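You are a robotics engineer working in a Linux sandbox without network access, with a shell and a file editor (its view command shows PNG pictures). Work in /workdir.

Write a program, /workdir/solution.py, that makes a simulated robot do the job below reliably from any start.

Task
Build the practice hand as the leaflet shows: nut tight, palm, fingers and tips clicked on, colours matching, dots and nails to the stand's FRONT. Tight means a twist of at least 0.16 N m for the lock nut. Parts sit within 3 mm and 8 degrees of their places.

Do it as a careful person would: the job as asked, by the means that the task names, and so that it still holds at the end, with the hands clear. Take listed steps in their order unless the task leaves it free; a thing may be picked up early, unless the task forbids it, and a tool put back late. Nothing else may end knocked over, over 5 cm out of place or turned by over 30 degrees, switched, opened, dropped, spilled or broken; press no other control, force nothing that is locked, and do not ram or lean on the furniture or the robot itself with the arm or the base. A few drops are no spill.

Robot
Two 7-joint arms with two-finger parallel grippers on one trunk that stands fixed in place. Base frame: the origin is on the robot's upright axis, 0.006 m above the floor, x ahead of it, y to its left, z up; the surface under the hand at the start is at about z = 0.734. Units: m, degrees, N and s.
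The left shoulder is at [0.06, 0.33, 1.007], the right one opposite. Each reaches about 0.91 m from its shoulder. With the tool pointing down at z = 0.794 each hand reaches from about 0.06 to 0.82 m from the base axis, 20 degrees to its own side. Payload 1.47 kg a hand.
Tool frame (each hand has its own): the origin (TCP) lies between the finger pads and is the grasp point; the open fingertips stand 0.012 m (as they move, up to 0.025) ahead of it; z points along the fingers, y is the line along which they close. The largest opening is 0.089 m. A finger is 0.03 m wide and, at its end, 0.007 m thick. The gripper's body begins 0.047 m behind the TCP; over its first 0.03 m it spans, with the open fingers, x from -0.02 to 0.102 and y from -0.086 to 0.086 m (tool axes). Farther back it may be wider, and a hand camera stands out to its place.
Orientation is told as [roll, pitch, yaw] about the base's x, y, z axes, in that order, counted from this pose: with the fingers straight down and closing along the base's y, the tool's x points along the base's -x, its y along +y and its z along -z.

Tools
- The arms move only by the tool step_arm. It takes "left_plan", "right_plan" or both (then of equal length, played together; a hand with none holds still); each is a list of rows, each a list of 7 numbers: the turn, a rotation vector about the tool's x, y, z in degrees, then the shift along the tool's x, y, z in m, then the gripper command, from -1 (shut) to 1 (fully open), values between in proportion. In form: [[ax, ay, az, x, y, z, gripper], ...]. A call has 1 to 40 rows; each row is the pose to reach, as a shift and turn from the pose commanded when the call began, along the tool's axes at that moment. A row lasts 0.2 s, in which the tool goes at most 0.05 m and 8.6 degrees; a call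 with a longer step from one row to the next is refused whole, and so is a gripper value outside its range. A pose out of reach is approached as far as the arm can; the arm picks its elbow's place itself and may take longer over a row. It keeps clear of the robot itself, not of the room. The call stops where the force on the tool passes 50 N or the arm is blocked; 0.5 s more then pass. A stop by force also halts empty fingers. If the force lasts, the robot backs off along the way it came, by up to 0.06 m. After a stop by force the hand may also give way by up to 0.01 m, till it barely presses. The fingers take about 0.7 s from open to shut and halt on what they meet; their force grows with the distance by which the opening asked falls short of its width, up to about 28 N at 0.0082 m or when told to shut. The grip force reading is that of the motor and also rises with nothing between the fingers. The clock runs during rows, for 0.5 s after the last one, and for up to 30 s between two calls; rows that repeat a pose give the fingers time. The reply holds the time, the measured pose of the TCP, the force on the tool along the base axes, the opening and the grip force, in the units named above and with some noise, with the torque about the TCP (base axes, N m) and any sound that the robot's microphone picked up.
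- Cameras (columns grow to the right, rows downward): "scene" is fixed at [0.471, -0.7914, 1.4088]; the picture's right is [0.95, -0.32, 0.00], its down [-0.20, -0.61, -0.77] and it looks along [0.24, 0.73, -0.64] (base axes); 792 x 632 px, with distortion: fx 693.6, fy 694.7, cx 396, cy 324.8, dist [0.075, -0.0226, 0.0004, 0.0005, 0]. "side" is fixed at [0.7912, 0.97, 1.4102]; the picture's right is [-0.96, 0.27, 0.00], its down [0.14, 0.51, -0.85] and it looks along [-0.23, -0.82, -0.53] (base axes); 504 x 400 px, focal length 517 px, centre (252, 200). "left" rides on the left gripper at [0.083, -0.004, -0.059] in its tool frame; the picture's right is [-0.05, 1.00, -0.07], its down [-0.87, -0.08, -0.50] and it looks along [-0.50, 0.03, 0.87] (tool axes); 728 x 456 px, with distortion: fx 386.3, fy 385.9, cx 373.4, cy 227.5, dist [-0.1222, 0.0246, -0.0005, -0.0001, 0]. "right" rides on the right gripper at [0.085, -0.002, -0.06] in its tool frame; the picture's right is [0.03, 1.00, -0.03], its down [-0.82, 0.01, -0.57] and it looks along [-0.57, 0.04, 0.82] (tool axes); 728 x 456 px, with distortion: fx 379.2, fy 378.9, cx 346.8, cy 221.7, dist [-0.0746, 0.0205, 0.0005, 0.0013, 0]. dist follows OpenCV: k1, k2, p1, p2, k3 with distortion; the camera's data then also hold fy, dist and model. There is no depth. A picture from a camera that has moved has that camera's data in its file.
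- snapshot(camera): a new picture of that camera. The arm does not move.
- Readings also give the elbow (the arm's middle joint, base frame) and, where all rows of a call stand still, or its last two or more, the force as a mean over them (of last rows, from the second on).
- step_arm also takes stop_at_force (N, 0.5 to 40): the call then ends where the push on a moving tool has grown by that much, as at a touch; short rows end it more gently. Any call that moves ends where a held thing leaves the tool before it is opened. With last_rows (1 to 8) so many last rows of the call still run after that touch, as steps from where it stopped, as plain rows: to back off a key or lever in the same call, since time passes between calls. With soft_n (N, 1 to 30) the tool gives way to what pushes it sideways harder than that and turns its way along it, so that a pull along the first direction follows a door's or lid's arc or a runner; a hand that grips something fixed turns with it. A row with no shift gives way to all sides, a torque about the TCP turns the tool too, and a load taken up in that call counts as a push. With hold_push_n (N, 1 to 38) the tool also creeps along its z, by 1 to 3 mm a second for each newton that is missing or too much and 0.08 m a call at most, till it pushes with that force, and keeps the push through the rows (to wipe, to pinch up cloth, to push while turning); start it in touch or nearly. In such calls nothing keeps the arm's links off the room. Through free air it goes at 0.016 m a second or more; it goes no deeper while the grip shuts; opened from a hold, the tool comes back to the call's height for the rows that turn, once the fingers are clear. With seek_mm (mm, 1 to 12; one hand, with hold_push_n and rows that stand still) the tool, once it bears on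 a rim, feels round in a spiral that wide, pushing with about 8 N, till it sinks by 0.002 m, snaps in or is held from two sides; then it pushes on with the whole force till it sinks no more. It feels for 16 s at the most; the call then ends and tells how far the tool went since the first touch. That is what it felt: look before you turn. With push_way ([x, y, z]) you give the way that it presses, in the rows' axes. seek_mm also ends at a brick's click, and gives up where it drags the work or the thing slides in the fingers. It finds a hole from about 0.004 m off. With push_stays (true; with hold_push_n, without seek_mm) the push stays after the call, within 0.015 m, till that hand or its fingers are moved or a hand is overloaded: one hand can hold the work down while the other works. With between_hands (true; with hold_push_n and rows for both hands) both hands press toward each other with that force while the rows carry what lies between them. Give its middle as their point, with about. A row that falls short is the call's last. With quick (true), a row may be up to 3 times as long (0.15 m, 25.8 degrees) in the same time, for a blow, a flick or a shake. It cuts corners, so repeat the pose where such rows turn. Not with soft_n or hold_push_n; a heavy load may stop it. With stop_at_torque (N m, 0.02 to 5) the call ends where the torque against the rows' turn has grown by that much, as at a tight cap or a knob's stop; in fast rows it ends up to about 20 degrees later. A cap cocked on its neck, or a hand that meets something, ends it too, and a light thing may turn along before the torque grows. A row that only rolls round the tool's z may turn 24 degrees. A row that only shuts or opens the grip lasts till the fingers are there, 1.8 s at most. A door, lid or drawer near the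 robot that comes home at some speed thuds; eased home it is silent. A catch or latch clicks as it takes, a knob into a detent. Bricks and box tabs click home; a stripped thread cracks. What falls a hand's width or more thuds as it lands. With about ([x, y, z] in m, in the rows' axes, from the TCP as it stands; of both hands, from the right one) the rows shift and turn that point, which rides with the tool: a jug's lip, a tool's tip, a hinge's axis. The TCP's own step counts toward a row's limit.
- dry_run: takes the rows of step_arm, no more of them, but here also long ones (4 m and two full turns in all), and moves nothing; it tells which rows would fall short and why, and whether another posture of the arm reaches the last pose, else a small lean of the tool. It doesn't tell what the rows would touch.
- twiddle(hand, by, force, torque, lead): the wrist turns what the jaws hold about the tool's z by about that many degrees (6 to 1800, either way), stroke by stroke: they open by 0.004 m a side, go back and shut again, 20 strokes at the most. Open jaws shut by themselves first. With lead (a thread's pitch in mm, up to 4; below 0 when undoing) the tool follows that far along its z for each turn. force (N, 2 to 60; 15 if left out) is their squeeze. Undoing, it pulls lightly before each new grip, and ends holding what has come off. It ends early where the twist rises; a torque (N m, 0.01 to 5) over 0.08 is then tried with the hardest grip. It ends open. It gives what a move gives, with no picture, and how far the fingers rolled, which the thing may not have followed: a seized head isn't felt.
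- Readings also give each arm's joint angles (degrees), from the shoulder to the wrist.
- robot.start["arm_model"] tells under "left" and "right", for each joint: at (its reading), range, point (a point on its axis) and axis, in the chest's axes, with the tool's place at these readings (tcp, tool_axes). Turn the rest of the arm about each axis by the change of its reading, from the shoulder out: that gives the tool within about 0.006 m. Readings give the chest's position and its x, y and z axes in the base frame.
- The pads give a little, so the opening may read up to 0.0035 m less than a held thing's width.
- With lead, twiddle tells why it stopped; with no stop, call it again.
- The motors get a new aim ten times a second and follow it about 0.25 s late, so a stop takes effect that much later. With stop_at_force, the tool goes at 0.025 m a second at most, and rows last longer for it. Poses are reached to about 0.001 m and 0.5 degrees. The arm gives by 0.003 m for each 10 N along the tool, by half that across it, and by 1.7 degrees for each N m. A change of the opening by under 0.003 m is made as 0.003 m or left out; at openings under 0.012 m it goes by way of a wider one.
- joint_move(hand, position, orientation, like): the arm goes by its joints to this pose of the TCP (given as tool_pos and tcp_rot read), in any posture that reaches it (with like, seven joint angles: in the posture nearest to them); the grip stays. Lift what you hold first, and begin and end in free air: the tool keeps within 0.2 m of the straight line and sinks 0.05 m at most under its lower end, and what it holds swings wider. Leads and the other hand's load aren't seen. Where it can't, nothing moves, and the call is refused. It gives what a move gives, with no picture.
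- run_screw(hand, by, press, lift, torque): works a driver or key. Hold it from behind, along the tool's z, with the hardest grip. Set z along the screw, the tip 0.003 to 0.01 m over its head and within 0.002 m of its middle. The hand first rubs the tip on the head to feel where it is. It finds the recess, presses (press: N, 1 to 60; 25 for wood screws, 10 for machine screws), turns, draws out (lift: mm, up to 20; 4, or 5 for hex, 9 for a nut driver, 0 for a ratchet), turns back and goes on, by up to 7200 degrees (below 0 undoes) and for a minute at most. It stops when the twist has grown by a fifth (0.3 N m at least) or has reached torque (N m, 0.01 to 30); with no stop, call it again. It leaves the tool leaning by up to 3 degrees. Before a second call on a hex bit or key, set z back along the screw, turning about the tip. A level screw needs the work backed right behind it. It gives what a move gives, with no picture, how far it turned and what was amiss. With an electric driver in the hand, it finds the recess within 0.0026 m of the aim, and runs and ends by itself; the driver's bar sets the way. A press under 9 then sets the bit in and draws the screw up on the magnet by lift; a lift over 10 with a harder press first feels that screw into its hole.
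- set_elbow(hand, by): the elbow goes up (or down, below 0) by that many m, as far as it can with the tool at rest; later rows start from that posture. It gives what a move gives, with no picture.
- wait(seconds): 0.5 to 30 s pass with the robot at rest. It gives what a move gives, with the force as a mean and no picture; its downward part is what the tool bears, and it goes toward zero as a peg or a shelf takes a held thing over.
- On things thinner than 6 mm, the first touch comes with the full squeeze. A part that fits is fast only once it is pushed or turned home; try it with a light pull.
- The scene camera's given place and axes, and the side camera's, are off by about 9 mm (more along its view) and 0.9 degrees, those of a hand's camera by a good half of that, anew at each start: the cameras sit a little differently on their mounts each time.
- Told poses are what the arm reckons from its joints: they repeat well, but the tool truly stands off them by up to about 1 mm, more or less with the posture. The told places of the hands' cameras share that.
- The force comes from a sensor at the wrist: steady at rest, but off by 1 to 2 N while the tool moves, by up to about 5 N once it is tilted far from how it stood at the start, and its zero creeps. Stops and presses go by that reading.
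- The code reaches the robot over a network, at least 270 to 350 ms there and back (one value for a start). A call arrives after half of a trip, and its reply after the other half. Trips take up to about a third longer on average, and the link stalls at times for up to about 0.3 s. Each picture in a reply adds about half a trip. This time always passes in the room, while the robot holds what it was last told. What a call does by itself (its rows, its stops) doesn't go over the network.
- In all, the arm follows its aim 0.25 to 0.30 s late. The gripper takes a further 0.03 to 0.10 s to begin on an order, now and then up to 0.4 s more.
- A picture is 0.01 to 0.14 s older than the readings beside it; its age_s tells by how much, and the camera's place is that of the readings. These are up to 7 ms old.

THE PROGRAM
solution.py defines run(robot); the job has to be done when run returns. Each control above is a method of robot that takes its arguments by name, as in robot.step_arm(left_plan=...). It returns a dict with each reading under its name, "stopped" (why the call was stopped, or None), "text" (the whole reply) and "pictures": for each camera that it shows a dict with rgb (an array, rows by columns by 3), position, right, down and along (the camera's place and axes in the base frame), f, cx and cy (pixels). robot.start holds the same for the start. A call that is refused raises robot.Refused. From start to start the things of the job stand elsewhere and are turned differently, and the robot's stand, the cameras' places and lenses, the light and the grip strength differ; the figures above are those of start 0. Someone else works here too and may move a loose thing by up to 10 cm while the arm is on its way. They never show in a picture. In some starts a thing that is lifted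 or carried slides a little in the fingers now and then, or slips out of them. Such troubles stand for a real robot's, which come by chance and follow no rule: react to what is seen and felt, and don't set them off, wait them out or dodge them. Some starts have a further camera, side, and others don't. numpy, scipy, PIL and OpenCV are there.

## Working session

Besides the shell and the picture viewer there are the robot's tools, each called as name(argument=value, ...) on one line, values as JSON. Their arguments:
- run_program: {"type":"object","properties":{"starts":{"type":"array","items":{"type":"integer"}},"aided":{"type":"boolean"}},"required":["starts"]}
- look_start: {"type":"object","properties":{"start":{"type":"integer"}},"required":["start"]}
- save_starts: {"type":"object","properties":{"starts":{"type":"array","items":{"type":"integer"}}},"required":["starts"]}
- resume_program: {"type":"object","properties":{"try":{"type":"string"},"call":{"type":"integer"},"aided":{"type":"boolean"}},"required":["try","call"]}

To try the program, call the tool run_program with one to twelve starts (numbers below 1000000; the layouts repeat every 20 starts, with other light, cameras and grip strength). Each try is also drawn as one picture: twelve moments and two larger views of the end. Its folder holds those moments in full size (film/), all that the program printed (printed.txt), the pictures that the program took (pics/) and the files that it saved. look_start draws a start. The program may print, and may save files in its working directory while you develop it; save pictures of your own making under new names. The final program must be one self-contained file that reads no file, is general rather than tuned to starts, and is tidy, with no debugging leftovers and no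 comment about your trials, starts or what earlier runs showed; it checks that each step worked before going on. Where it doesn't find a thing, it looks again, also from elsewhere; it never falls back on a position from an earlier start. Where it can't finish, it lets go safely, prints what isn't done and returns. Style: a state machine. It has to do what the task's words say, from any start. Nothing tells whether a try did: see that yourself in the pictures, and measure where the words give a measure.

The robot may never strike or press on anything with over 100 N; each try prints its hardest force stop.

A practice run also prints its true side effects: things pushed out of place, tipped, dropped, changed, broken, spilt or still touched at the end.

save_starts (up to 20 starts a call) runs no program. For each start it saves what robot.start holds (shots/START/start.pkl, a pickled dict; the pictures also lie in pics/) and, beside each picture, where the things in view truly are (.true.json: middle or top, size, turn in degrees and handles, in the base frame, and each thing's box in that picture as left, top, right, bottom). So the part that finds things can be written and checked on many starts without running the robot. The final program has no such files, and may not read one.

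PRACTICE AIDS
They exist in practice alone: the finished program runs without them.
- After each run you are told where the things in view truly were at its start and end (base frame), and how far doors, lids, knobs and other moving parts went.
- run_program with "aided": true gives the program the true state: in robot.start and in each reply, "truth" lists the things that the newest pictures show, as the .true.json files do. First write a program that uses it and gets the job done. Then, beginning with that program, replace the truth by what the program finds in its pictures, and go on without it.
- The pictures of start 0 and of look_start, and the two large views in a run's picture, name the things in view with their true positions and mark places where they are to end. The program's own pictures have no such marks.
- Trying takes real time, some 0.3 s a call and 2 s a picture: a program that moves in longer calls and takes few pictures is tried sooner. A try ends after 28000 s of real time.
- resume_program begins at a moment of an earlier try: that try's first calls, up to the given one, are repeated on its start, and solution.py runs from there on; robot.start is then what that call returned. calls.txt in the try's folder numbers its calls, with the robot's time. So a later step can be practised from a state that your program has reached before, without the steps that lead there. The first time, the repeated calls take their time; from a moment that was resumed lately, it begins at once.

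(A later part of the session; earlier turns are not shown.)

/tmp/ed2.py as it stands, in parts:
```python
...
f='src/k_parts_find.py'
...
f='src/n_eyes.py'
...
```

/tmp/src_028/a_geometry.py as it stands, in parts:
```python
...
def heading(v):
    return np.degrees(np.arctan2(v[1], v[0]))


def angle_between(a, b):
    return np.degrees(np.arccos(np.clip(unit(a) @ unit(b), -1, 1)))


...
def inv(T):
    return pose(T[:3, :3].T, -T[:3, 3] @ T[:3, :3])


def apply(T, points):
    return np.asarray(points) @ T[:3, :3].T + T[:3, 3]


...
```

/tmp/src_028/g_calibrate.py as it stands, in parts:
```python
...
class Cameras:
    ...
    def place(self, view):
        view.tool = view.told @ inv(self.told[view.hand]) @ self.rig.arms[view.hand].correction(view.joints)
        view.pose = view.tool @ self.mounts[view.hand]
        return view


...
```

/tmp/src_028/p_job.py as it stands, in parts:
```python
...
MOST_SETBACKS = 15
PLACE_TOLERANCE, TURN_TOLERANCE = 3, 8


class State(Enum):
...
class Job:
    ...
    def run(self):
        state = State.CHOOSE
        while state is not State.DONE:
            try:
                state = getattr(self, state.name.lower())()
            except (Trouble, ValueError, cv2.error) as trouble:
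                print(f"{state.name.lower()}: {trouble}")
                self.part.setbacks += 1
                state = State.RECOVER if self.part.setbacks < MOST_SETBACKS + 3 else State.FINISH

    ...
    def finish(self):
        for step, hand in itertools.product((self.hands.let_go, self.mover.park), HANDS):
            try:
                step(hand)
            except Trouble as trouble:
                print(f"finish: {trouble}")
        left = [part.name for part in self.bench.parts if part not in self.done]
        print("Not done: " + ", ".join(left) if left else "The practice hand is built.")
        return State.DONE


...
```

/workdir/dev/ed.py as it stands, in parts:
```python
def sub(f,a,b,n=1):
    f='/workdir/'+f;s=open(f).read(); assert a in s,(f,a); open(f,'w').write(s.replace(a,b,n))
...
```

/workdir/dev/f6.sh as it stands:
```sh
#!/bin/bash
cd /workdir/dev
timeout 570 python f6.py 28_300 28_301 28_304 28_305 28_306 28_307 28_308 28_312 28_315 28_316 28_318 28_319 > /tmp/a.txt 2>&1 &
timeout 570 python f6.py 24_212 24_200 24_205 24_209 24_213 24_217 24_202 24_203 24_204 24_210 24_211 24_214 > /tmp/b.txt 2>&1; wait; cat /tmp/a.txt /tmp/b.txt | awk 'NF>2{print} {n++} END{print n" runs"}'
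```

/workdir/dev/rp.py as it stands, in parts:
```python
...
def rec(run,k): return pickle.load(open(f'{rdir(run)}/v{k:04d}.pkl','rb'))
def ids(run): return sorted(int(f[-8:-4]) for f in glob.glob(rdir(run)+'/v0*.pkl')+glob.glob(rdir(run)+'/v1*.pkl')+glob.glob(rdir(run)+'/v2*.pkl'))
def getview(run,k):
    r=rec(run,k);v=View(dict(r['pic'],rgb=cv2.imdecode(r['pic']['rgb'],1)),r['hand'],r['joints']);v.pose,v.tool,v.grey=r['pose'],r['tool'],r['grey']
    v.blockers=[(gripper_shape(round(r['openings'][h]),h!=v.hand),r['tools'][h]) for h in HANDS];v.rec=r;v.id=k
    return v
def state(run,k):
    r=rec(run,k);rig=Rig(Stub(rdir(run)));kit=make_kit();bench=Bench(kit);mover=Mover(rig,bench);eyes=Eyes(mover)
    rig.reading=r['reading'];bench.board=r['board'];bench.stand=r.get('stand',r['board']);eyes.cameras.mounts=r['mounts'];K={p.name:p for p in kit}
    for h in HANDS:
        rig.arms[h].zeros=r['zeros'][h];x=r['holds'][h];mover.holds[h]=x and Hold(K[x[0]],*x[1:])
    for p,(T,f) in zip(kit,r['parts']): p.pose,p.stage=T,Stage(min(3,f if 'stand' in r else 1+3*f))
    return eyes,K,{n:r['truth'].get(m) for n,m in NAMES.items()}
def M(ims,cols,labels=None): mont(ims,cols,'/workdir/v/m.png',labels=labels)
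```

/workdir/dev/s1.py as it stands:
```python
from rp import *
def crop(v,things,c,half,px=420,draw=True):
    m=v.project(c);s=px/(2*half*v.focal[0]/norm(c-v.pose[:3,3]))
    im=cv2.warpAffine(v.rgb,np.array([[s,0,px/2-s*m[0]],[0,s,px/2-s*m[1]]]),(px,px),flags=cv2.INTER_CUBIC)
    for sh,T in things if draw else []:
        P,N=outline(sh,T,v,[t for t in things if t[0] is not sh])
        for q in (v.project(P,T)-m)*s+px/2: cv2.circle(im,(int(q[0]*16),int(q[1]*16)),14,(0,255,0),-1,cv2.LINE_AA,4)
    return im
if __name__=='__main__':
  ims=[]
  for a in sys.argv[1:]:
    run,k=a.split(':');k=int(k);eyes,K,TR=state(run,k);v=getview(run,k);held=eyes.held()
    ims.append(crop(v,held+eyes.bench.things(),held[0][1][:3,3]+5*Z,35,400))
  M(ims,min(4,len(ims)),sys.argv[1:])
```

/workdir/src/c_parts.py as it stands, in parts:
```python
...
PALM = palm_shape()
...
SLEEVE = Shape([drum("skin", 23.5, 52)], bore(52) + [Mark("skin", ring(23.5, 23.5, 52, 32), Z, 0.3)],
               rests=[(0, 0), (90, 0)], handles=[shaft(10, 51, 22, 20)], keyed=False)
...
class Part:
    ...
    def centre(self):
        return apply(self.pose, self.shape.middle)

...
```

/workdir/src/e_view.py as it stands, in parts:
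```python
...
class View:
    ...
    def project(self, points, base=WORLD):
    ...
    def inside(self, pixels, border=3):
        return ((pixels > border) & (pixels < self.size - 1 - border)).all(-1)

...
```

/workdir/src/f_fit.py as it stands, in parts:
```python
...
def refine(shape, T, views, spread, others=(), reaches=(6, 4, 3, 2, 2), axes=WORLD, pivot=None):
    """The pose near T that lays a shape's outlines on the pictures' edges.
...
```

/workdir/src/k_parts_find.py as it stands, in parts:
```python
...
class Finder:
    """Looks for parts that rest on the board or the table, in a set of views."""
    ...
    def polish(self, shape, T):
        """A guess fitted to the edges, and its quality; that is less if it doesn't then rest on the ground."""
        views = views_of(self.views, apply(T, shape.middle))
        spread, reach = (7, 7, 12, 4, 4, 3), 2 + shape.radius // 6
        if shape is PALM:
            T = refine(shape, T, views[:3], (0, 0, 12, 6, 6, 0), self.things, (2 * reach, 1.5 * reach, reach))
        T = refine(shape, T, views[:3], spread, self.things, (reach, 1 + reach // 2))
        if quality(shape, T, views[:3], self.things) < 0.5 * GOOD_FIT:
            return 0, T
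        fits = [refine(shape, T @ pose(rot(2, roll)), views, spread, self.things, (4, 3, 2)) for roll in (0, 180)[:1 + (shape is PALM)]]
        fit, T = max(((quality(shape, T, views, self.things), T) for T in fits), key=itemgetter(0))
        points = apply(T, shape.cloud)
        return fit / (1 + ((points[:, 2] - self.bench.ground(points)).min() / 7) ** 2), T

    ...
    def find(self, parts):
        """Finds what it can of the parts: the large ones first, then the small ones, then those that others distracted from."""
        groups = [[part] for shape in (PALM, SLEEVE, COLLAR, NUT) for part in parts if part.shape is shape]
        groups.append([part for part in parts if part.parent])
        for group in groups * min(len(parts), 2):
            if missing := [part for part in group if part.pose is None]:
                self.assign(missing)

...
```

```bash
cd /workdir && cat src/l_grasp.py src/m_planner.py; cat dev/full.py dev/logger.py
```

```text
# ---------------------------------------------------------------- grasps

SIDEWAYS, DEPTHS = np.arange(-32, 33.0), np.arange(-20, 37.0)
MARGIN, PAD_CORNER = 1.8, 3.85
PICK_SPARE, RELEASE_SPARE, LIFT = 12, 6, 40
FIRM, LIGHT = 0.55, 0.25


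class Approach:
    """One way in which the jaws can come at a handle; how deep and how far sideways they go is still open."""

    def __init__(self, shape, handle, R):
        self.handle, self.body = handle, shape.layer(handle.bottom, handle.top)
        middle = handle.points.mean(0)
        span = (self.body - middle) @ R[:, 1]
        self.width = np.ptp(span)
        self.base = pose(R, middle + R @ [0, midway(span), -fingertip(min(self.width, FULL_OPEN))])
        self.askew = 0.6 * abs(shape.keyed * R[0, 1] * R[1, 1]) + 0.7 * abs(R[2, 1]) * norm(R[:2, 1])

    @cached_property
    def cover(self):
        """How well the pads cover the handle, for each of the SIDEWAYS and DEPTHS."""
        x, _, z = ((self.handle.points - self.handle.points.mean(0)) @ self.base[:3, :3]).T
        covered = within(SIDEWAYS[:, None] - x, -13, 13, 2) @ within(DEPTHS - z[:, None], self.handle.bite, 34, 2)
        return np.float16(np.minimum(covered / self.handle.enough, 1) - 0.002 * np.hypot(SIDEWAYS[:, None], DEPTHS - 12))


@lru_cache(maxsize=1)
def square_approaches(shape):
    """The approaches in which the jaws close across a shape's axis."""
    return [Approach(shape, handle, rot(2, roll) @ rot(1, tilt) @ TOOL_DOWN)
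            for handle in shape.handles for roll in handle.rolls for tilt in handle.tilts]


def level_approaches(shape, up):
    """The approaches in which the jaws close level on a resting shape, even if they then turn it."""
    ways = (Approach(shape, handle, frame(up, X + 0.1 * Y) @ rot(2, roll) @ rot(1, tilt) @ TOOL_DOWN)
            for handle in shape.handles for roll in range(0, 360, 10) for tilt in range(-60, 61, 10))
    return [approach for approach in ways if approach.width < FULL_OPEN - 8]


@dataclass
class Grasp:
    """The tool's pose in a part's axes, the points and width between the jaws, and how far back they are clear."""
    pose: np.ndarray
    body: np.ndarray
    width: float
    back: float
    merit: float


class Site:
    """A part in one pose, with what stands around it. The part comes or goes from rise above."""

    def __init__(self, bench, part, T, spare, rise=LIFT, things=None):
        self.bench, self.pose, self.spare, self.rise, self.shape = bench, T, spare, rise, part.shape
        floor = grid(*[np.arange(-54, 55, 3)] * 2).reshape(-1, 3) + apply(T, part.shape.middle)
        floor[:, 2] = bench.ground(floor)
        self.level = floor[:, 2].min()
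        things = bench.things([part]) if things is None else things
        around = apply(inv(T), np.vstack([apply(P, s.cloud) for s, P in things] + [floor[floor[:, 2] > self.level]]))
        self.around, self.approaches, self.known = around[norm(around) < 230], square_approaches(part.shape), {}

    def ground_depths(self, approach, boxes):
        T = self.pose @ approach.base
        pads, rest = np.split(apply(T, box_corners(boxes)).reshape(-1, 3), [16])
        rest = rest[apply(inv(self.bench.board), rest + 8 * T[:3, 2])[:, 1] > TABLE_EDGE]
        rounding = PAD_CORNER * (abs(T[2, 0]) + abs(T[2, 2]) - np.hypot(T[2, 0], T[2, 2]))
        gap = min(pads[:, 2].min() + rounding - self.level, (rest[:, 2] - self.bench.ground(rest)).min(initial=1e3) - 2)
        return (gap - MARGIN + SIDEWAYS * T[2, 0]) / max(-T[2, 2], 0.01)

    def depths(self, approach):
        """How deep the jaws can come in freely, for each of the SIDEWAYS."""
        if approach not in self.known:
            boxes = gripper_boxes(round(approach.width), round(approach.width + self.spare))
            limit = self.ground_depths(approach, boxes)
            if limit.max() > DEPTHS[0]:
                own, around = (apply(inv(approach.base), points)
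                               for points in (np.vstack([self.shape.cloud, *approach.handle.fence]), self.around))
                own[:, 1] = np.maximum(abs(own[:, 1]) - MARGIN - 0.3, 0)
                x, y, z = np.r_[own, around].T.copy()
                for low, high in boxes + [[-MARGIN], [MARGIN]]:
                    near = (y > low[1]) & (y < high[1]) & (x > low[0] - 32) & (x < high[0] + 32) & (z < high[2] + 40)
                    off = x[near, None] - SIDEWAYS
                    first = np.where((off > low[0]) & (off < high[0]), z[near, None], 1e3).min(0, initial=1e3)
                    limit = np.minimum(limit, first - high[2])
            self.known[approach] = limit
        return self.known[approach]

    def poses(self, grasp):
        """The tool's poses before the part, at it, and with the part raised."""
        T = self.pose @ grasp.pose
        return [T @ shift(-grasp.back * Z), T, shift(self.rise * Z) @ T]


def best_grasp(approach, sites, least):
    """The best grasp of an approach that is free at all the sites and covers enough, or None."""
    limit, shape = np.inf, sites[0].shape
    for site in sites:
        limit = np.minimum(limit, site.depths(approach))
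        free = (DEPTHS <= limit[:, None]) & (approach.cover > least)
        if not free.any() or approach.handle.weak and not is_upright(site.pose):
            return None
    slack = np.clip(ndimage.minimum_filter1d(limit, 5)[:, None] - DEPTHS, -2, 3)
    merit = np.where(free, approach.cover + 0.02 * slack, -1)
    i, j = np.unravel_index(merit.argmax(), merit.shape)
    G = approach.base @ shift([SIDEWAYS[i], 0, DEPTHS[j]])
    inside = fingertip(approach.width) - apply(inv(G), shape.corners)[:, 2].min()
    slant = abs((sites[0].pose @ G)[2, 1])
    return Grasp(G, approach.body, approach.width, inside + 18, merit[i, j] - approach.askew - 0.4 * slant)


# ---------------------------------------------------------------- planning how a part gets to its seat

@dataclass
class Move:
    """One hand takes a part, starting from a posture, and brings it to a goal."""
    hand: str
    grasp: Grasp
    posture: np.ndarray
    goal: Site
    cost: float


@dataclass
class Plan:
    """The next move, which ends on the seat, on the board, or where the other hand takes the part over."""
    move: Move
    seats: bool = False
    takeover: Move = None
    meeting: np.ndarray = None


def cheapest(moves):
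    return min(moves, key=lambda move: move.cost, default=None)


def free_spots(bench, part, ys, most):
    """Places on the board, well apart, where a part is clear of other things and near both arms."""
    spots = apply(bench.board, grid(range(-330, 331, 10), ys).reshape(-1, 3))
    taken = np.vstack([apply(T, shape.sketch) for shape, T in bench.things([part])])
    room = cdist(spots[:, :2], taken[:, :2]).min(1)
    merit = np.minimum(room, 60) - 0.06 * norm(spots[:, :2] - [400, 60]) + 4 * part.setbacks * DICE.random(len(spots))
    merit[room < 14 + 0.8 * part.shape.radius] = -np.inf
    for _ in range(most):
        if np.isfinite(merit.max()):
            yield spots[merit.argmax()]
            merit[norm(spots - spots[merit.argmax()]) < 70] = -np.inf


def ups(shape, rests):
    """The directions in a shape that may point up as it lies in some of its rests."""
    rolls = (0, 180) if shape is PALM else range(0, 360, 5)
    return [(rot(0, tilt) @ rot(2, roll))[2] for tilt, _ in rests for roll in rolls]


def lying_sites(bench, part, up):
    """For a few free spots, the part resting there at several turns, with a direction of it up."""
    shape, R = part.shape, frame(up, X + 0.1 * Y).T
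    laid = pose(R, -R @ shape.middle * [1, 1, 0] - (shape.corners @ up).min() * Z)
    for spot in free_spots(bench, part, range(round(shape.radius) - 100, 40, 10), 4):
        yield [Site(bench, part, pose(rot(2, yaw), spot) @ laid, PICK_SPARE) for yaw in range(0, 360, 40)]


def resting_site(mover, hand):
    """Where a hand can lay its part down, however that sits in the jaws."""
    hold = mover.holds[hand]
    shape, gripper = hold.part.shape, apply(inv(hold.pose), gripper_shape(round(hold.width)).corners)
    up = max(ups(shape, shape.rests), key=lambda up: min((gripper @ up).min() - (shape.corners @ up).min(), 1) + 0.5 * up[2])
    clearance = mover.gauge(hand)
    for sites in lying_sites(mover.bench, hold.part, up):
        options = [(*mover.posture(hand, shift(s.rise * Z) @ s.pose @ inv(hold.pose), s.pose @ inv(hold.pose)), s) for s in sites]
        for posture, _, site in sorted(options, key=itemgetter(1)):
            if posture is not None and clearance(posture).min() > 2:
                return site
    raise Trouble(f"no place to lay the {hold.part.name} down")


class Planner:
    """Plans for one part where it now lies. After setbacks it also chooses what is not quite the best."""

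    def __init__(self, mover, part):
        self.mover, self.bench, self.arms, self.part = mover, mover.bench, mover.rig.arms, part
        self.gauges, self.sifted = {}, set()
        self.here = Site(self.bench, part, part.pose, PICK_SPARE)
        seat = self.bench.seat(part)
        self.seats = [Site(self.bench, part, seat @ pose(rot(2, yaw)), RELEASE_SPARE, self.bench.summit() + 16 - seat[2, 3])
                      for yaw in ([0] if part.shape.keyed else range(0, 360, 40))]

    def reach(self, hand, poses, opening, near, beside=None):
        """The posture at the first of some poses and its cost, if the arm is free all along them."""
        posture, cost = self.mover.posture(hand, *poses, near=near)
        if posture is None:
            return None, np.inf
        beside = self.mover.homes[OTHER[hand]] if beside is None else beside
        key = hand, round(opening), tuple(beside)
        if key not in self.gauges:
            self.gauges[key] = self.mover.gauge(hand, opening, beside)
        balls = self.mover.links(hand, posture)[1][8:] + poses[1][:3, 3] - poses[0][:3, 3]
        corners = apply(poses[1], box_corners(gripper_boxes(round(opening), round(opening))[2:]))
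        if min(*self.bench.room(corners), *self.bench.room(balls) - LINK_RADIUS, *self.gauges[key](posture)) < 2:
            return None, np.inf
        crouch = max(self.bench.board[2, 3] + 150 - balls[:, 2].min(), 0) / 30
        return posture, cost + crouch + max(max(self.arms[hand].stretch(T) for T in poses) - 590, 0) / 20

    def stretches(self, approach, sites, hands=HANDS):
        """The hands that may reach an approach at all the sites, each with how far it has to stretch."""
        tools = [site.pose @ approach.base for site in sites]
        if any(T[2, 2] > 0.05 or apply(T, EYE)[2] < self.bench.board[2, 3] + 25 for T in tools):
            return []
        return [(hand, stretch) for hand in hands if (stretch := max(map(self.arms[hand].stretch, tools))) < 655]

    def grasps(self, sites, least, hands=HANDS, reached=slice(None), most=1000):
        """The hands and grasps that may suit the sites, the most promising first; most limits how many are tried."""
        first, options = sites[0], []
        if first not in self.sifted:
            self.sifted.add(first)
            first.approaches = [a for a in first.approaches if self.stretches(a, [first]) and best_grasp(a, [first], LIGHT)]
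        reachable = [(a, stretches) for a in first.approaches if (stretches := self.stretches(a, sites[reached], hands))]
        for approach, stretches in reachable[::len(reachable) // most + 1]:
            if grasp := best_grasp(approach, sites, least):
                grasp.merit += 0.025 * min(self.part.setbacks, 5) * DICE.normal()
                options += [(max(stretch - 560, 0) / 40 - 5 * grasp.merit, hand, grasp) for hand, stretch in stretches]
        return [option[1:] for option in sorted(options, key=itemgetter(0))]

    def moves(self, source, goal, grasps):
        """The moves from one site to another that the arms can make with some grasps."""
        for hand, grasp in grasps:
            posture, cost = self.reach(hand, source.poses(grasp), grasp.width + PICK_SPARE, self.mover.homes[hand])
            if posture is not None:
                cost += self.reach(hand, goal.poses(grasp)[::-1], grasp.width, posture)[1]
                if np.isfinite(cost):
                    yield Move(hand, grasp, posture, goal, cost - 5 * grasp.merit)

    def best_move(self, source, goals, least, among=5):
        return cheapest(move for goal in goals
                        for move in itertools.islice(self.moves(source, goal, self.grasps([source, goal], least)), among))

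    def by_standing(self):
        """A plan that stands the part on the board so that it can be seated from there.

        Near the table's edge even a level gripper has room to do that. A tip may be left leaning: it rights itself.
        """
        moves, seat = [], self.seats[0]
        up = unit(Z + 0.2 * self.part.is_tip * self.part.pose[2, :3])
        leaning = pose(turn_onto(up, Z), -(self.part.shape.corners @ up).min() * Z)
        for spot in (*free_spots(self.bench, self.part, range(-70, 41, 10), 3), *free_spots(self.bench, self.part, (-108, -100), 5)):
            for yaw in range(-180, 180, 20):
                T = pose(self.bench.board[:3, :3] @ rot(2, yaw), spot)
                move = self.best_move(self.here, [Site(self.bench, self.part, T @ leaning, PICK_SPARE)], LIGHT, 3)
                site = move and Site(self.bench, self.part, T, PICK_SPARE)
                onward = move and next(self.moves(site, seat, self.grasps([seat, site], FIRM, most=40)), None)
                if onward or move and not is_upright(self.part.pose):
                    move.cost += (onward.cost if onward else 4) + (yaw / 180) ** 2
                    moves.append(move)
            if any(move.cost < 3 for move in moves):
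                break
        return moves and Plan(cheapest(moves))

    def by_moving_closer(self):
        """A plan that lays the part, as it lies, in a free place near the arms."""
        shape, up = self.part.shape, self.part.pose[2, :3]
        source = copy(self.here)
        if not is_upright(self.part.pose):
            source.approaches = self.here.approaches + level_approaches(shape, up)
        for sites in lying_sites(self.bench, self.part, max(ups(shape, shape.rests[:2]), key=up.dot)):
            move = norm(apply(sites[0].pose, shape.middle) - self.part.centre) > 40 and self.best_move(source, sites, LIGHT)
            if move:
                return Plan(move)
        return None

    def meeting(self, giver, given, taken):
        """The postures in which one hand offers the part and the other waits before it, and their cost."""
        taker, options = OTHER[giver], []
        for x, way, roll in itertools.product((-130, 130), BEARINGS[::3], range(0, 360, 45)):
            R = frame(way, X) @ rot(2, roll)
            T = pose(R, apply(self.bench.board, [x, -50, 150]) - R @ self.part.shape.middle)
            offer, take = T @ given.pose, T @ taken.pose
            stretches = np.array([self.arms[giver].stretch(offer), self.arms[taker].stretch(take)])
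            if max(offer[2, 2], take[2, 2]) < 0.1 and stretches.max() < 610:
                options.append((abs(stretches - 450).max(), offer, take))
        for _, offer, take in sorted(options, key=itemgetter(0)):
            first, cost = self.reach(giver, [offer, offer @ shift(-given.back * Z)], given.width, self.mover.homes[giver])
            if first is not None:
                second, more = self.reach(taker, [take @ shift(-taken.back * Z), take], taken.width + 2 * PICK_SPARE,
                                          self.mover.homes[taker], first)
                if second is not None:
                    yield first, second, cost + more

    def by_handing_over(self):
        """A plan in which one hand picks the part up and the other takes it from there to the seat."""
        plans = []
        for giver, given in self.grasps([self.here], FIRM)[:12]:
            posture, cost = self.reach(giver, self.here.poses(given), given.width + PICK_SPARE, self.mover.homes[giver])
            if posture is None:
                continue
            taker, gripper = OTHER[giver], gripper_shape(round(given.width + RELEASE_SPARE))
            held = shift(1e3 * Z) @ self.here.pose
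            aloft = Site(self.bench, self.part, held, 2 * PICK_SPARE,
                         things=[(gripper, held @ given.pose @ shift(step)) for step in (5 * X, -5 * X, -30 * Z)])
            onward = ((seat, taken, self.reach(taker, seat.poses(taken)[::-1], taken.width, self.mover.homes[taker])[1])
                      for seat in self.seats for _, taken in self.grasps([seat, aloft], FIRM, [taker], slice(1)))
            for seat, taken, more in itertools.islice((o for o in onward if np.isfinite(o[2])), 4):
                for first, second, effort in itertools.islice(self.meeting(giver, given, taken), 4):
                    total = cost + more + effort + abs(first - posture).max() / 150 - 5 * (given.merit + taken.merit)
                    plans.append(Plan(Move(giver, given, posture, aloft, total), False, Move(taker, taken, second, seat, 0), first))
        return min(plans, key=lambda plan: plan.move.cost, default=None)

    def plan(self):
        """The best plan, or None if there is no way to grip the part."""
        move = self.best_move(self.here, self.seats, FIRM, 4 + 12 // len(self.seats))
        return Plan(move, seats=True) if move else self.by_standing() or self.by_handing_over() or self.by_moving_closer()




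watchdog(7000)

# ---- dev logging
import pickle as _pk, time as _tm, traceback as _tb
import threading as _th, os as _os
def _bark():
    print('WATCHDOG', file=_L, flush=True); import faulthandler; faulthandler.dump_traceback(_L); _os._exit(3)
def watchdog(s):
    t = _th.Timer(s, _bark); t.daemon = True; t.start()
_L = open('log.txt', 'w'); _S = dict(n=0, views=0, truth={}); _C = open('calls.pkl', 'wb')
np.set_printoptions(precision=1, suppress=True, linewidth=200)
def LOG(*a): print(*a, file=_L, flush=True)
_NAMES = {'collar': 'wrist collar', 'sleeve': 'wrist sleeve', 'nut': 'lock nut', 'palm': 'practice palm'}
for _d in DIGITS:
    _NAMES[_d.name + ' finger'] = 'practice thumb' if _d.name == 'thumb' else f'practice {_d.name} finger'; _NAMES[_d.name + ' tip'] = f'{_d.colour} nail fingertip'
def _call(self, control, _f=Rig.call, **a):
    _S['n'] += 1
    try: r = _f(self, control, **a)
    except Trouble as e: LOG(_S['n'], 'REFUSED', e, 'like' in a and (self.joints(a['hand']).round().tolist(), np.round(a['like']).tolist())); raise
    for t in r.get('truth') or []: _S['truth'][t['name']] = t
    if control != 'snapshot': _pk.dump((_S['n'], control, a, {k: x for k, x in r.items() if k not in ('pictures', 'truth')}), _C); _C.flush()
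    if control == 'snapshot': _S['pic'] = r['pictures'][a['camera']]; return r
    if control == 'wait' and a['seconds'] == 0.5: return r
    h = a.get('hand') or ('left' if 'left_plan' in a else 'right')
    opts = {k: (np.round(v, 2).tolist() if isinstance(v, (list, float)) else v) for k, v in a.items() if k not in ('hand', 'position', 'orientation', 'like', 'left_plan', 'right_plan', 'push_way', 'about')}
    extra = {k: v for k, v in r.items() if not k.startswith(('left', 'right', 'chest', 'stopped ', 'stops so')) and k not in ('text', 'pictures', 'truth', 'time_s') and v}
    if 'stopped' in extra: extra['stopped'] = extra['stopped'].split('; the commanded')[0].replace('the force on the tool changed by as much as was asked', 'touch').replace('stopped in ', '').replace(f' ({h} hand)', '')
    if control == 'joint_move' and abs(self.joints(h) - a['like']).max() > 8: extra['differs'] = (self.joints(h) - a['like']).round()
    LOG(f"  {_S['n']} t{r['time_s']:.0f} {control[:5]} {h[0]}", self.tool(h)[:3, 3], 'F', self.force(h), f"Tz{r[h + '_torque'][2]:.2f} w{self.opening(h):.1f}", opts or '', extra or '')
    return r
Rig.call = _call
def _snap(self, hand, _f=Cameras.snap):
    v = _f(self, hand); v.id = _S['n']; m = _S['mover']
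    rec = dict(pic=dict(_S['pic'], rgb=cv2.imencode('.png', v.rgb)[1]), hand=hand, joints=v.joints, pose=v.pose, tool=v.tool, grey=v.grey.copy(), truth=dict(_S['truth']),
               tools={h: self.rig.tool(h) for h in HANDS}, openings={h: self.rig.opening(h) for h in HANDS}, board=m.bench.board,
               stand=m.bench.stand, greys={h: g.copy() for h, g in self.greys.items()}, parts=[(p.pose, int(p.stage)) for p in m.bench.parts], holds={h: x and (x.part.name, x.pose, x.width) for h, x in m.holds.items()},
               mounts=dict(self.mounts), zeros={h: self.rig.arms[h].zeros for h in HANDS}, reading={k: x for k, x in self.rig.reading.items() if k not in ('pictures', 'text', 'truth')})
    _pk.dump(rec, open(f"v{v.id:04d}.pkl", 'wb')); LOG(f'  {v.id} snap {hand}')
    return v
Cameras.snap = _snap
def _minit(self, *a, _f=Mover.__init__):
    _f(self, *a); _S['mover'] = self; _pk.dump(self.rig.robot.start, open('start.pkl', 'wb'))
Mover.__init__ = _minit
def TRUE(part, T):
    t = _S['truth'].get(_NAMES[part.name])
    if T is None: return 'None'
    s = f"{apply(T, part.shape.middle)} tilt {angle_between(T[:3, 2], Z):.1f} yaw {heading(T[:3, 0]):.1f}"
    return s + (f" | err {apply(T, part.shape.middle) - np.array(t['centre']) * 1e3} true tilt {t['tilt']} yaw {t['yaw']}" if t else '')
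def _trace(cls, name, after=None):
    f = getattr(cls, name)
    def g(self, *a, **k):
        t = _tm.process_time()
        if not after: LOG(name, *[x.name if isinstance(x, Part) else x for x in a if isinstance(x, (str, Part))])
        r = f(self, *a, **k)
        if after: LOG(f'{name} ({_tm.process_time() - t:.0f}s)', after(self, r, *a))
        return r
    setattr(cls, name, g)
def _mv(m):
    G = m.grasp.pose
    return f"{m.hand} merit {m.grasp.merit:.2f} th{angle_between(G[:3,2],-Z)*np.sign(G[2,0]+1e-9):.0f} ph{wrap(heading(G[:3,1])-90):.0f} w{m.grasp.width:.1f} cost {m.cost:.1f} to {m.goal.pose[:3, 3]}"
_trace(Planner, 'plan', lambda s, r: 'NONE !!' if r is None else f"{s.part.name}: {_mv(r.move)} seats={r.seats} " + (_mv(r.takeover) if r.takeover else ''))
_trace(Eyes, 'inspect', lambda s, r, p: f"{p.name} {TRUE(p, p.pose)}")
_trace(Eyes, 'confirm', lambda s, r, p, h: f"{p.name} q{_S['q']:.2f} {TRUE(p, p.pose)}")
_trace(Eyes, 'sight_held', lambda s, r, h, *a: f"q{r:.2f} {TRUE(s.mover.holds[h].part, s.rig.tool(h) @ s.mover.holds[h].pose)} inhand {s.mover.holds[h].pose[:3, 3]}")
def _aim(s, r, hs):
    h = hs[0]; _S['aim'] = r @ s.mover.holds[h].pose
    return f"{len(hs)} {r[:3, 3]} move {(_S['aim'] - s.mover.held_pose(h))[:3, 3]} turn {turn_of(r @ inv(s.rig.tool(h)))}"
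_trace(Eyes, 'aim', _aim)
def _standerr(s):
    t = _S['truth'].get('practice hand stand'); T = s.bench.stand
    return f"{T[:2, 3]} {heading(T[:3, 0]):.1f} true {np.array(t['centre'][:2]) * 1e3} {t['yaw']}" if t else ''
def support(*a, _f=support):
    r = _f(*a); _S['sup'] = _S.get('sup', [])[-2:] + [round(float(r), 2)]; return r
_trace(Eyes, 'track', lambda s, r, *a: f"s{_S['sup']} {_standerr(s)}")
_trace(Hands, 'slide_on', lambda s, r, h, g, k: f"{s.mover.holds[h].part.name} k{k} {r} off {(s.mover.held_pose(h) - _S['aim'])[:3, 3]}")
_trace(Hands, 'bear', lambda s, r, h, f, p: f"{f} load {s.load(h)} turned {turn_of(pose(s.rig.tool(h)[:3, :3] @ s.axes.T))}" + (f" off {(s.mover.held_pose(h) - _S['aim'])[:3, 3]}" if s.mover.holds[h] else '') + ' CLICK' * s.rig.clicks)
_trace(Hands, 'snug', lambda s, r, *a: f"{r:.2f}")
def _release(self, h, _f=Hands.release):
    p = self.mover.holds[h].part
    LOG('release', p.name, *([f"clicks {self.rig.clicks} off", (self.mover.held_pose(h) - _S['aim'])[:3, 3]] if p.stage > 1 and 'aim' in _S else [])); return _f(self, h)
Hands.release = _release
def _state(name):
    f = getattr(Job, name)
    def g(self):
        try: return f(self)
        except Trouble as e: LOG(f"!! {name} [{self.part.name}] n{_S['n']}:", e); raise
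        except Exception: LOG('!! CRASH', _tb.format_exc()); raise
    setattr(Job, name, g)
for _s in list(State)[:-1]: _state(_s.name.lower())
_trace(Eyes, 'survey', lambda s, r, *a: f"board {s.bench.board[:3, 3]} {heading(s.bench.board[:3, 0]):.1f} missing {[p.name for p in s.bench.parts if p.pose is None]}")
_trace(Eyes, 'search', lambda s, r, p: f"{p.name} {TRUE(p, p.pose)}")
_trace(Eyes, 'on_seat', lambda s, r, p, v: f"{p.name} q{r[0]:.2f} {(inv(s.bench.seat(p)) @ r[1])[:3, 3]} {turn_of(inv(s.bench.seat(p)) @ r[1])} SEAT {TRUE(p, s.bench.seat(p))}")
for _n in ('press', 'withdraw', 'tighten', 'pick', 'set_down', 'hand_over', 'put_on'): _trace(Hands, _n)
def _match(self, *a, _f=Eyes.match):
    _S['q'] = _f(self, *a); return _S['q']
Eyes.match = _match
```

```bash
cd /workdir/dev && cat > b2.py <<'E'
from s1 import *
run,name=sys.argv[1:3]
ks=ids(run);n=12
eyes,K,_=state(run,ks[n]);TR=state(run,ks[n-1])[2];r=rec(run,ks[n])
views=[getview(run,k) for k in ks[n-12:n]]
for v in views: v.grey=r['greys'][v.hand];eyes.cameras.place(v)
print('in run',K[name].pose is not None and K[name].centre)
for p in K.values(): p.pose=None
t=TR[name];c=np.array(t['centre'])*1e3;print(t,apply(inv(eyes.bench.board),c))
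vs=[v for v in views if v.inside(v.project(c),0)]
M([crop(v,[],c,60,260,False) for v in vs],5,[str(v.id) for v in vs])
def po(self,shape,T,f=Finder.polish):
    r=f(self,shape,T);nm=[p.name for p in self.bench.parts if p.shape is shape][0]
    print(' p',nm,apply(T,shape.middle).round(),round(heading(T[:3,0])),round(angle_between(T[:3,2],Z)),'->',round(r[0],2),apply(r[1],shape.middle).round(),round(heading(r[1][:3,0])),round(angle_between(r[1][:3,2],Z)))
    return r
def pl(self,parts,f=Finder.places_for):
    r=f(self,parts);print('places',parts[0].name,[p.round() for p in r]);return r
Finder.polish,Finder.places_for=po,pl
Finder(eyes.bench,views).find(eyes.bench.parts[:4])
print([(p.name,p.pose is not None and p.centre.round(),np.array(TR[p.name]['centre'])*1e3) for p in eyes.bench.parts[:4]])
E
timeout 300 python b2.py 24_217 sleeve
```

```text
in run [ 607.51 -117.85  771.22]
{'name': 'wrist sleeve', 'centre': [0.607, -0.118, 0.771], 'size': [0.047, 0.045, 0.052], 'yaw': -77.0, 'tilt': 0, 'foot_top_z': [0.745, 0.797]} [ 261.83 -114.34   25.49]
places palm [array([739.,  -6., 746.]), array([ 593., -125.,  746.]), array([788., 314., 746.]), array([524., 580., 738.])]
 p palm [739. -13. 762.] 165 93 -> 0.81 [738. -12. 762.] 170 91
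 p palm [752. -13. 762.] 60 93 -> 0 [749. -10. 768.] 68 90
 p palm [732. -27. 762.] -120 93 -> 0 [734. -21. 758.] -120 94
 p palm [752. -20. 762.] -15 93 -> 0 [751. -20. 756.] -10 82
 p palm [745. -13. 762.] 30 93 -> 0 [748.  -9. 763.] 34 100
 p palm [752. -27. 762.] -45 93 -> 0 [750. -19. 762.] -53 88
 p palm [732. -13. 762.] 135 93 -> 0 [735. -15. 765.] 136 102
 p palm [745. -27. 762.] -120 93 -> 0 [746. -24. 763.] -117 92
 p palm [ 572. -112.  762.] 150 93 -> 0 [ 572. -109.  765.] 141 110
 p palm [ 573. -112.  760.] 150 90 -> 0 [ 573. -110.  757.] 138 96
 p palm [ 566. -118.  762.] -120 93 -> 0 [ 576. -121.  763.] -112 97
 p palm [ 566. -118.  759.] -120 97 -> 0 [ 576. -120.  761.] -113 104
 p palm [ 572. -105.  762.] 105 93 -> 0 [ 576. -108.  761.] 116 92
 p palm [ 572. -105.  758.] 105 87 -> 0 [ 576. -109.  757.] 112 93
 p palm [ 586. -118.  762.] 15 93 -> 0 [ 585. -111.  750.] 10 96
 p palm [ 586. -118.  760.] 15 91 -> 0 [ 584. -111.  750.] 11 97
 p palm [ 579. -132.  762.] -75 93 -> 0 [ 580. -123.  763.] -85 88
 p palm [ 579. -132.  758.] -75 99 -> 0 [ 573. -135.  759.] -84 124
 p palm [ 572. -118.  762.] -165 93 -> 0 [ 569. -116.  767.] -143 95
 p palm [ 573. -118.  759.] -165 94 -> 0 [ 569. -116.  763.] -140 110
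 p palm [ 572. -125.  797.] 165 0 -> 0 [ 578. -115.  783.] 165 11
 p palm [ 572. -125.  795.] 165 6 -> 0 [ 580. -114.  781.] 164 14
 p palm [ 579. -118.  762.] -30 93 -> 0 [ 596. -120.  762.] -28 101
 p palm [ 579. -118.  759.] -30 96 -> 0 [ 596. -120.  762.] -29 104
 p palm [ 579. -118.  762.] 60 93 -> 0 [ 578. -113.  751.] 65 81
 p palm [ 579. -118.  759.] 60 88 -> 0 [ 577. -113.  747.] 67 72
 p palm [ 579. -105.  762.] 45 93 -> 0 [ 582. -105.  762.] 34 106
 p palm [ 579. -105.  760.] 45 97 -> 0 [ 584. -107.  759.] 35 114
 p palm [ 593. -125.  797.] -15 0 -> 0 [ 582. -124.  786.] -7 8
 p palm [ 593. -125.  797.] -15 6 -> 0 [ 597. -118.  787.] -21 15
 p palm [ 579. -132.  762.] -60 93 -> 0 [ 583. -117.  756.] -71 90
 p palm [ 579. -132.  759.] -60 88 -> 0 [ 582. -120.  754.] -70 83
 p palm [ 586. -112.  762.] 0 93 -> 0 [ 581. -114.  753.] -4 91
 p palm [ 586. -112.  760.] 0 93 -> 0 [ 581. -115.  753.] -5 92
 p palm [510. 600. 754.] 105 93 -> 0 [528. 575. 749.] 127 104
 p palm [517. 566. 754.] 150 93 -> 0 [516. 569. 751.] 136 100
 p palm [510. 600. 789.] 120 0 -> 0 [510. 585. 795.] 109 6
 p palm [504. 559. 789.] -105 0 -> 0 [511. 557. 807.] -97 7
 p palm [524. 580. 754.] -60 93 -> 0 [513. 566. 751.] -56 101
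 p palm [524. 580. 754.] -60 93 -> 0 [513. 567. 751.] -57 101
 p palm [517. 593. 789.] -60 0 -> 0 [513. 584. 789.] -66 21
 p palm [517. 566. 789.] 165 0 -> 0 [522. 572. 784.] 147 9
 p palm [504. 566. 754.] -45 93 -> 0 [496. 560. 754.] -30 91
 p palm [504. 566. 754.] -45 93 -> 0 [497. 559. 754.] -30 90
 p palm [504. 573. 754.] -135 93 -> 0 [492. 541. 754.] -142 93
 p palm [504. 586. 754.] 30 93 -> 0 [500. 573. 754.] 35 86
 p palm [504. 593. 754.] -15 93 -> 0 [495. 584. 760.] -12 103
 p palm [517. 566. 789.] 75 0 -> 0 [514. 577. 786.] 87 8
 p palm [537. 586. 789.] -15 0 -> 0 [545. 589. 787.] -19 1
places sleeve [array([ 593., -125.,  746.]), array([788., 314., 746.]), array([524., 580., 738.]), array([740., 278., 746.])]
 p sleeve [ 602. -125.  769.] -45 90 -> 0 [ 602. -126.  762.] -46 78
 p sleeve [ 602. -125.  767.] -45 96 -> 0 [ 601. -125.  758.] -44 84
 p sleeve [ 602. -121.  769.] 150 90 -> 0 [ 601. -119.  771.] 160 93
 p sleeve [ 602. -121.  770.] 150 85 -> 0 [ 601. -116.  772.] 155 86
 p sleeve [ 588. -134.  769.] 30 90 -> 0 [ 589. -132.  770.] 37 97
 p sleeve [ 588. -134.  767.] 30 87 -> 0 [ 589. -132.  770.] 36 95
 p sleeve [ 602. -121.  769.] -120 90 -> 0 [ 605. -119.  769.] -118 83
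 p sleeve [ 602. -121.  765.] -120 97 -> 0 [ 605. -118.  767.] -119 85
 p sleeve [ 597. -125.  772.] 0 0 -> 0 [ 597. -123.  771.] -1 14
 p sleeve [ 597. -125.  773.] 0 12 -> 0 [ 600. -122.  772.] -8 23
 p sleeve [511. 593. 761.] 135 90 -> 0 [509. 595. 758.] 134 86
 p sleeve [511. 593. 761.] 30 90 -> 0 [514. 592. 762.] 24 85
 p sleeve [511. 580. 761.] -60 90 -> 0 [508. 582. 760.] -83 88
 p sleeve [515. 571. 764.] 0 0 -> 0 [511. 570. 761.] 3 2
 p sleeve [519. 584. 761.] -165 90 -> 0 [521. 582. 759.] -163 109
 p sleeve [515. 575. 761.] -105 90 -> 0 [519. 571. 763.] -108 97
 p sleeve [515. 584. 761.] -15 90 -> 0 [515. 580. 761.] -11 81
 p sleeve [515. 584. 761.] 90 90 -> 0 [511. 580. 763.] 93 97
places collar [array([590., 334., 746.]), array([560., -81., 738.])]
 p collar [586. 330. 753.] 0 180 -> 0.11 [588. 327. 749.] -3 159
 p collar [586. 330. 754.] 0 176 -> 0.24 [588. 328. 751.] 0 168
 p collar [586. 330. 753.] 0 0 -> 0.57 [588. 328. 753.] 0 1
 p collar [586. 330. 754.] 0 4 -> 0.57 [588. 328. 753.] 0 1
places nut [array([613., 422., 746.]), array([714., -60., 746.]), array([703.,  11., 746.])]
 p nut [613. 422. 752.] 0 0 -> 0.62 [615. 422. 751.] 1 1
 p nut [722. -49. 752.] 0 0 -> 0 [723. -47. 748.] -1 1
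places sleeve [array([ 593., -125.,  746.]), array([788., 314., 746.]), array([524., 580., 738.]), array([740., 278., 746.])]
 p sleeve [ 602. -125.  769.] -45 90 -> 0 [ 602. -126.  762.] -46 78
 p sleeve [ 602. -125.  767.] -45 96 -> 0 [ 601. -125.  758.] -44 84
 p sleeve [ 602. -121.  769.] 150 90 -> 0 [ 601. -119.  771.] 160 93
 p sleeve [ 602. -121.  770.] 150 85 -> 0 [ 601. -116.  772.] 155 86
 p sleeve [ 588. -134.  769.] 30 90 -> 0 [ 589. -132.  770.] 37 97
 p sleeve [ 588. -134.  767.] 30 87 -> 0 [ 589. -132.  770.] 36 95
 p sleeve [ 602. -121.  769.] -120 90 -> 0 [ 605. -119.  769.] -118 83
 p sleeve [ 602. -121.  765.] -120 97 -> 0 [ 605. -118.  767.] -119 85
 p sleeve [ 597. -125.  772.] 0 0 -> 0 [ 597. -123.  771.] -1 14
 p sleeve [ 597. -125.  773.] 0 12 -> 0 [ 600. -122.  772.] -8 23
 p sleeve [511. 593. 761.] 135 90 -> 0 [509. 595. 758.] 134 86
 p sleeve [511. 593. 761.] 30 90 -> 0 [514. 592. 762.] 24 85
 p sleeve [511. 580. 761.] -60 90 -> 0 [508. 582. 760.] -83 88
 p sleeve [515. 571. 764.] 0 0 -> 0 [511. 570. 761.] 3 2
 p sleeve [519. 584. 761.] -165 90 -> 0 [521. 582. 759.] -163 109
 p sleeve [515. 575. 761.] -105 90 -> 0 [519. 571. 763.] -108 97
 p sleeve [515. 584. 761.] -15 90 -> 0 [515. 580. 761.] -11 81
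 p sleeve [515. 584. 761.] 90 90 -> 0 [511. 580. 763.] 93 97
[('collar', array([588., 328., 753.]), array([587., 327., 752.])), ('sleeve', False, array([ 607., -118.,  771.])), ('nut', array([615., 422., 751.]), array([614., 421., 751.])), ('palm', array([738., -12., 762.]), array([737., -12., 762.]))]
```

View /workdir/v/m.png

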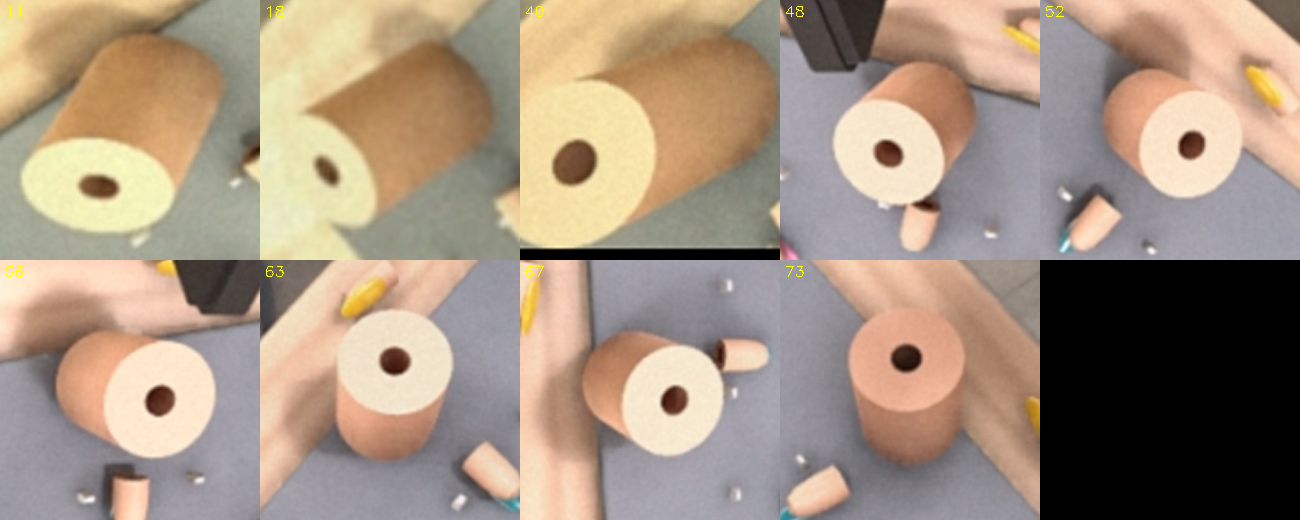

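```bash
cd /workdir/dev && python - <<'E'
from ed import *
sub('src/k_parts_find.py','''        if shape is PALM:
            T = refine(shape, T, views[:3], (0, 0, 12''','''        if shape in (PALM, SLEEVE):
            T = refine(shape, T, views[:3], (0, 0, 12''')
E
./build.sh dev/logger.py dev/full.py; timeout 300 python b2.py 24_217 sleeve | grep -v '> 0 \[' ; ./f6.sh
```

```text
2693 solution.py
in run [ 607.51 -117.85  771.22]
{'name': 'wrist sleeve', 'centre': [0.607, -0.118, 0.771], 'size': [0.047, 0.045, 0.052], 'yaw': -77.0, 'tilt': 0, 'foot_top_z': [0.745, 0.797]} [ 261.83 -114.34   25.49]
places palm [array([739.,  -6., 746.]), array([ 593., -125.,  746.]), array([788., 314., 746.]), array([524., 580., 738.])]
 p palm [739. -13. 762.] 165 93 -> 0.81 [738. -12. 762.] 170 91
places sleeve [array([ 593., -125.,  746.]), array([788., 314., 746.]), array([524., 580., 738.]), array([740., 278., 746.])]
 p sleeve [ 602. -121.  770.] 150 85 -> 0.16 [ 601. -115.  773.] 151 84
 p sleeve [ 602. -121.  769.] -120 90 -> 0.14 [ 607. -117.  770.] -126 81
 p sleeve [ 597. -125.  772.] 0 0 -> 0.73 [ 607. -118.  771.] -9 0
 p sleeve [ 597. -125.  773.] 0 12 -> 0.72 [ 607. -118.  771.] 14 0
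 p sleeve [519. 584. 761.] -165 90 -> 0.18 [509. 572. 761.] -175 93
 p sleeve [515. 584. 761.] -15 90 -> 0.15 [509. 572. 761.] 6 89
 p sleeve [515. 584. 761.] 90 90 -> 0.15 [512. 579. 762.] 94 97
places collar [array([590., 334., 746.]), array([560., -81., 738.])]
 p collar [586. 330. 753.] 0 180 -> 0.11 [588. 327. 749.] -3 159
 p collar [586. 330. 754.] 0 176 -> 0.24 [588. 328. 751.] 0 168
 p collar [586. 330. 753.] 0 0 -> 0.57 [588. 328. 753.] 0 1
 p collar [586. 330. 754.] 0 4 -> 0.57 [588. 328. 753.] 0 1
places nut [array([613., 422., 746.]), array([714., -60., 746.]), array([703.,  11., 746.])]
 p nut [613. 422. 752.] 0 0 -> 0.62 [615. 422. 751.] 1 1
[('collar', array([588., 328., 753.]), array([587., 327., 752.])), ('sleeve', array([ 607., -118.,  771.]), array([ 607., -118.,  771.])), ('nut', array([615., 422., 751.]), array([614., 421., 751.])), ('palm', array([738., -12., 762.]), array([737., -12., 762.]))]
28_300 28s MISS little tip
24 runs
```

```bash
cd /workdir/dev && python - <<'E'
from ed import *
sub('src/p_job.py','''PLACE_TOLERANCE, TURN_TOLERANCE = 3, 8
''','''PLACE_TOLERANCE, TURN_TOLERANCE = 3, 8
TROUBLES = Trouble, ValueError, cv2.error  # a fit to pictures that show nothing fails with one of the last two
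''')
sub('src/p_job.py','except (Trouble, ValueError, cv2.error) as trouble','except TROUBLES as trouble')
sub('src/p_job.py','''            except Trouble as trouble:
                print(f"finish''','''            except TROUBLES as trouble:
                print(f"finish''')
E
./build.sh dev/logger.py dev/full.py; rm -rf /tmp/src_029; cp -r /workdir/src /tmp/src_029; df -h /workdir | tail -1
```

```text
2694 solution.py
/dev/vda        252G   13G   69G  16% /
```

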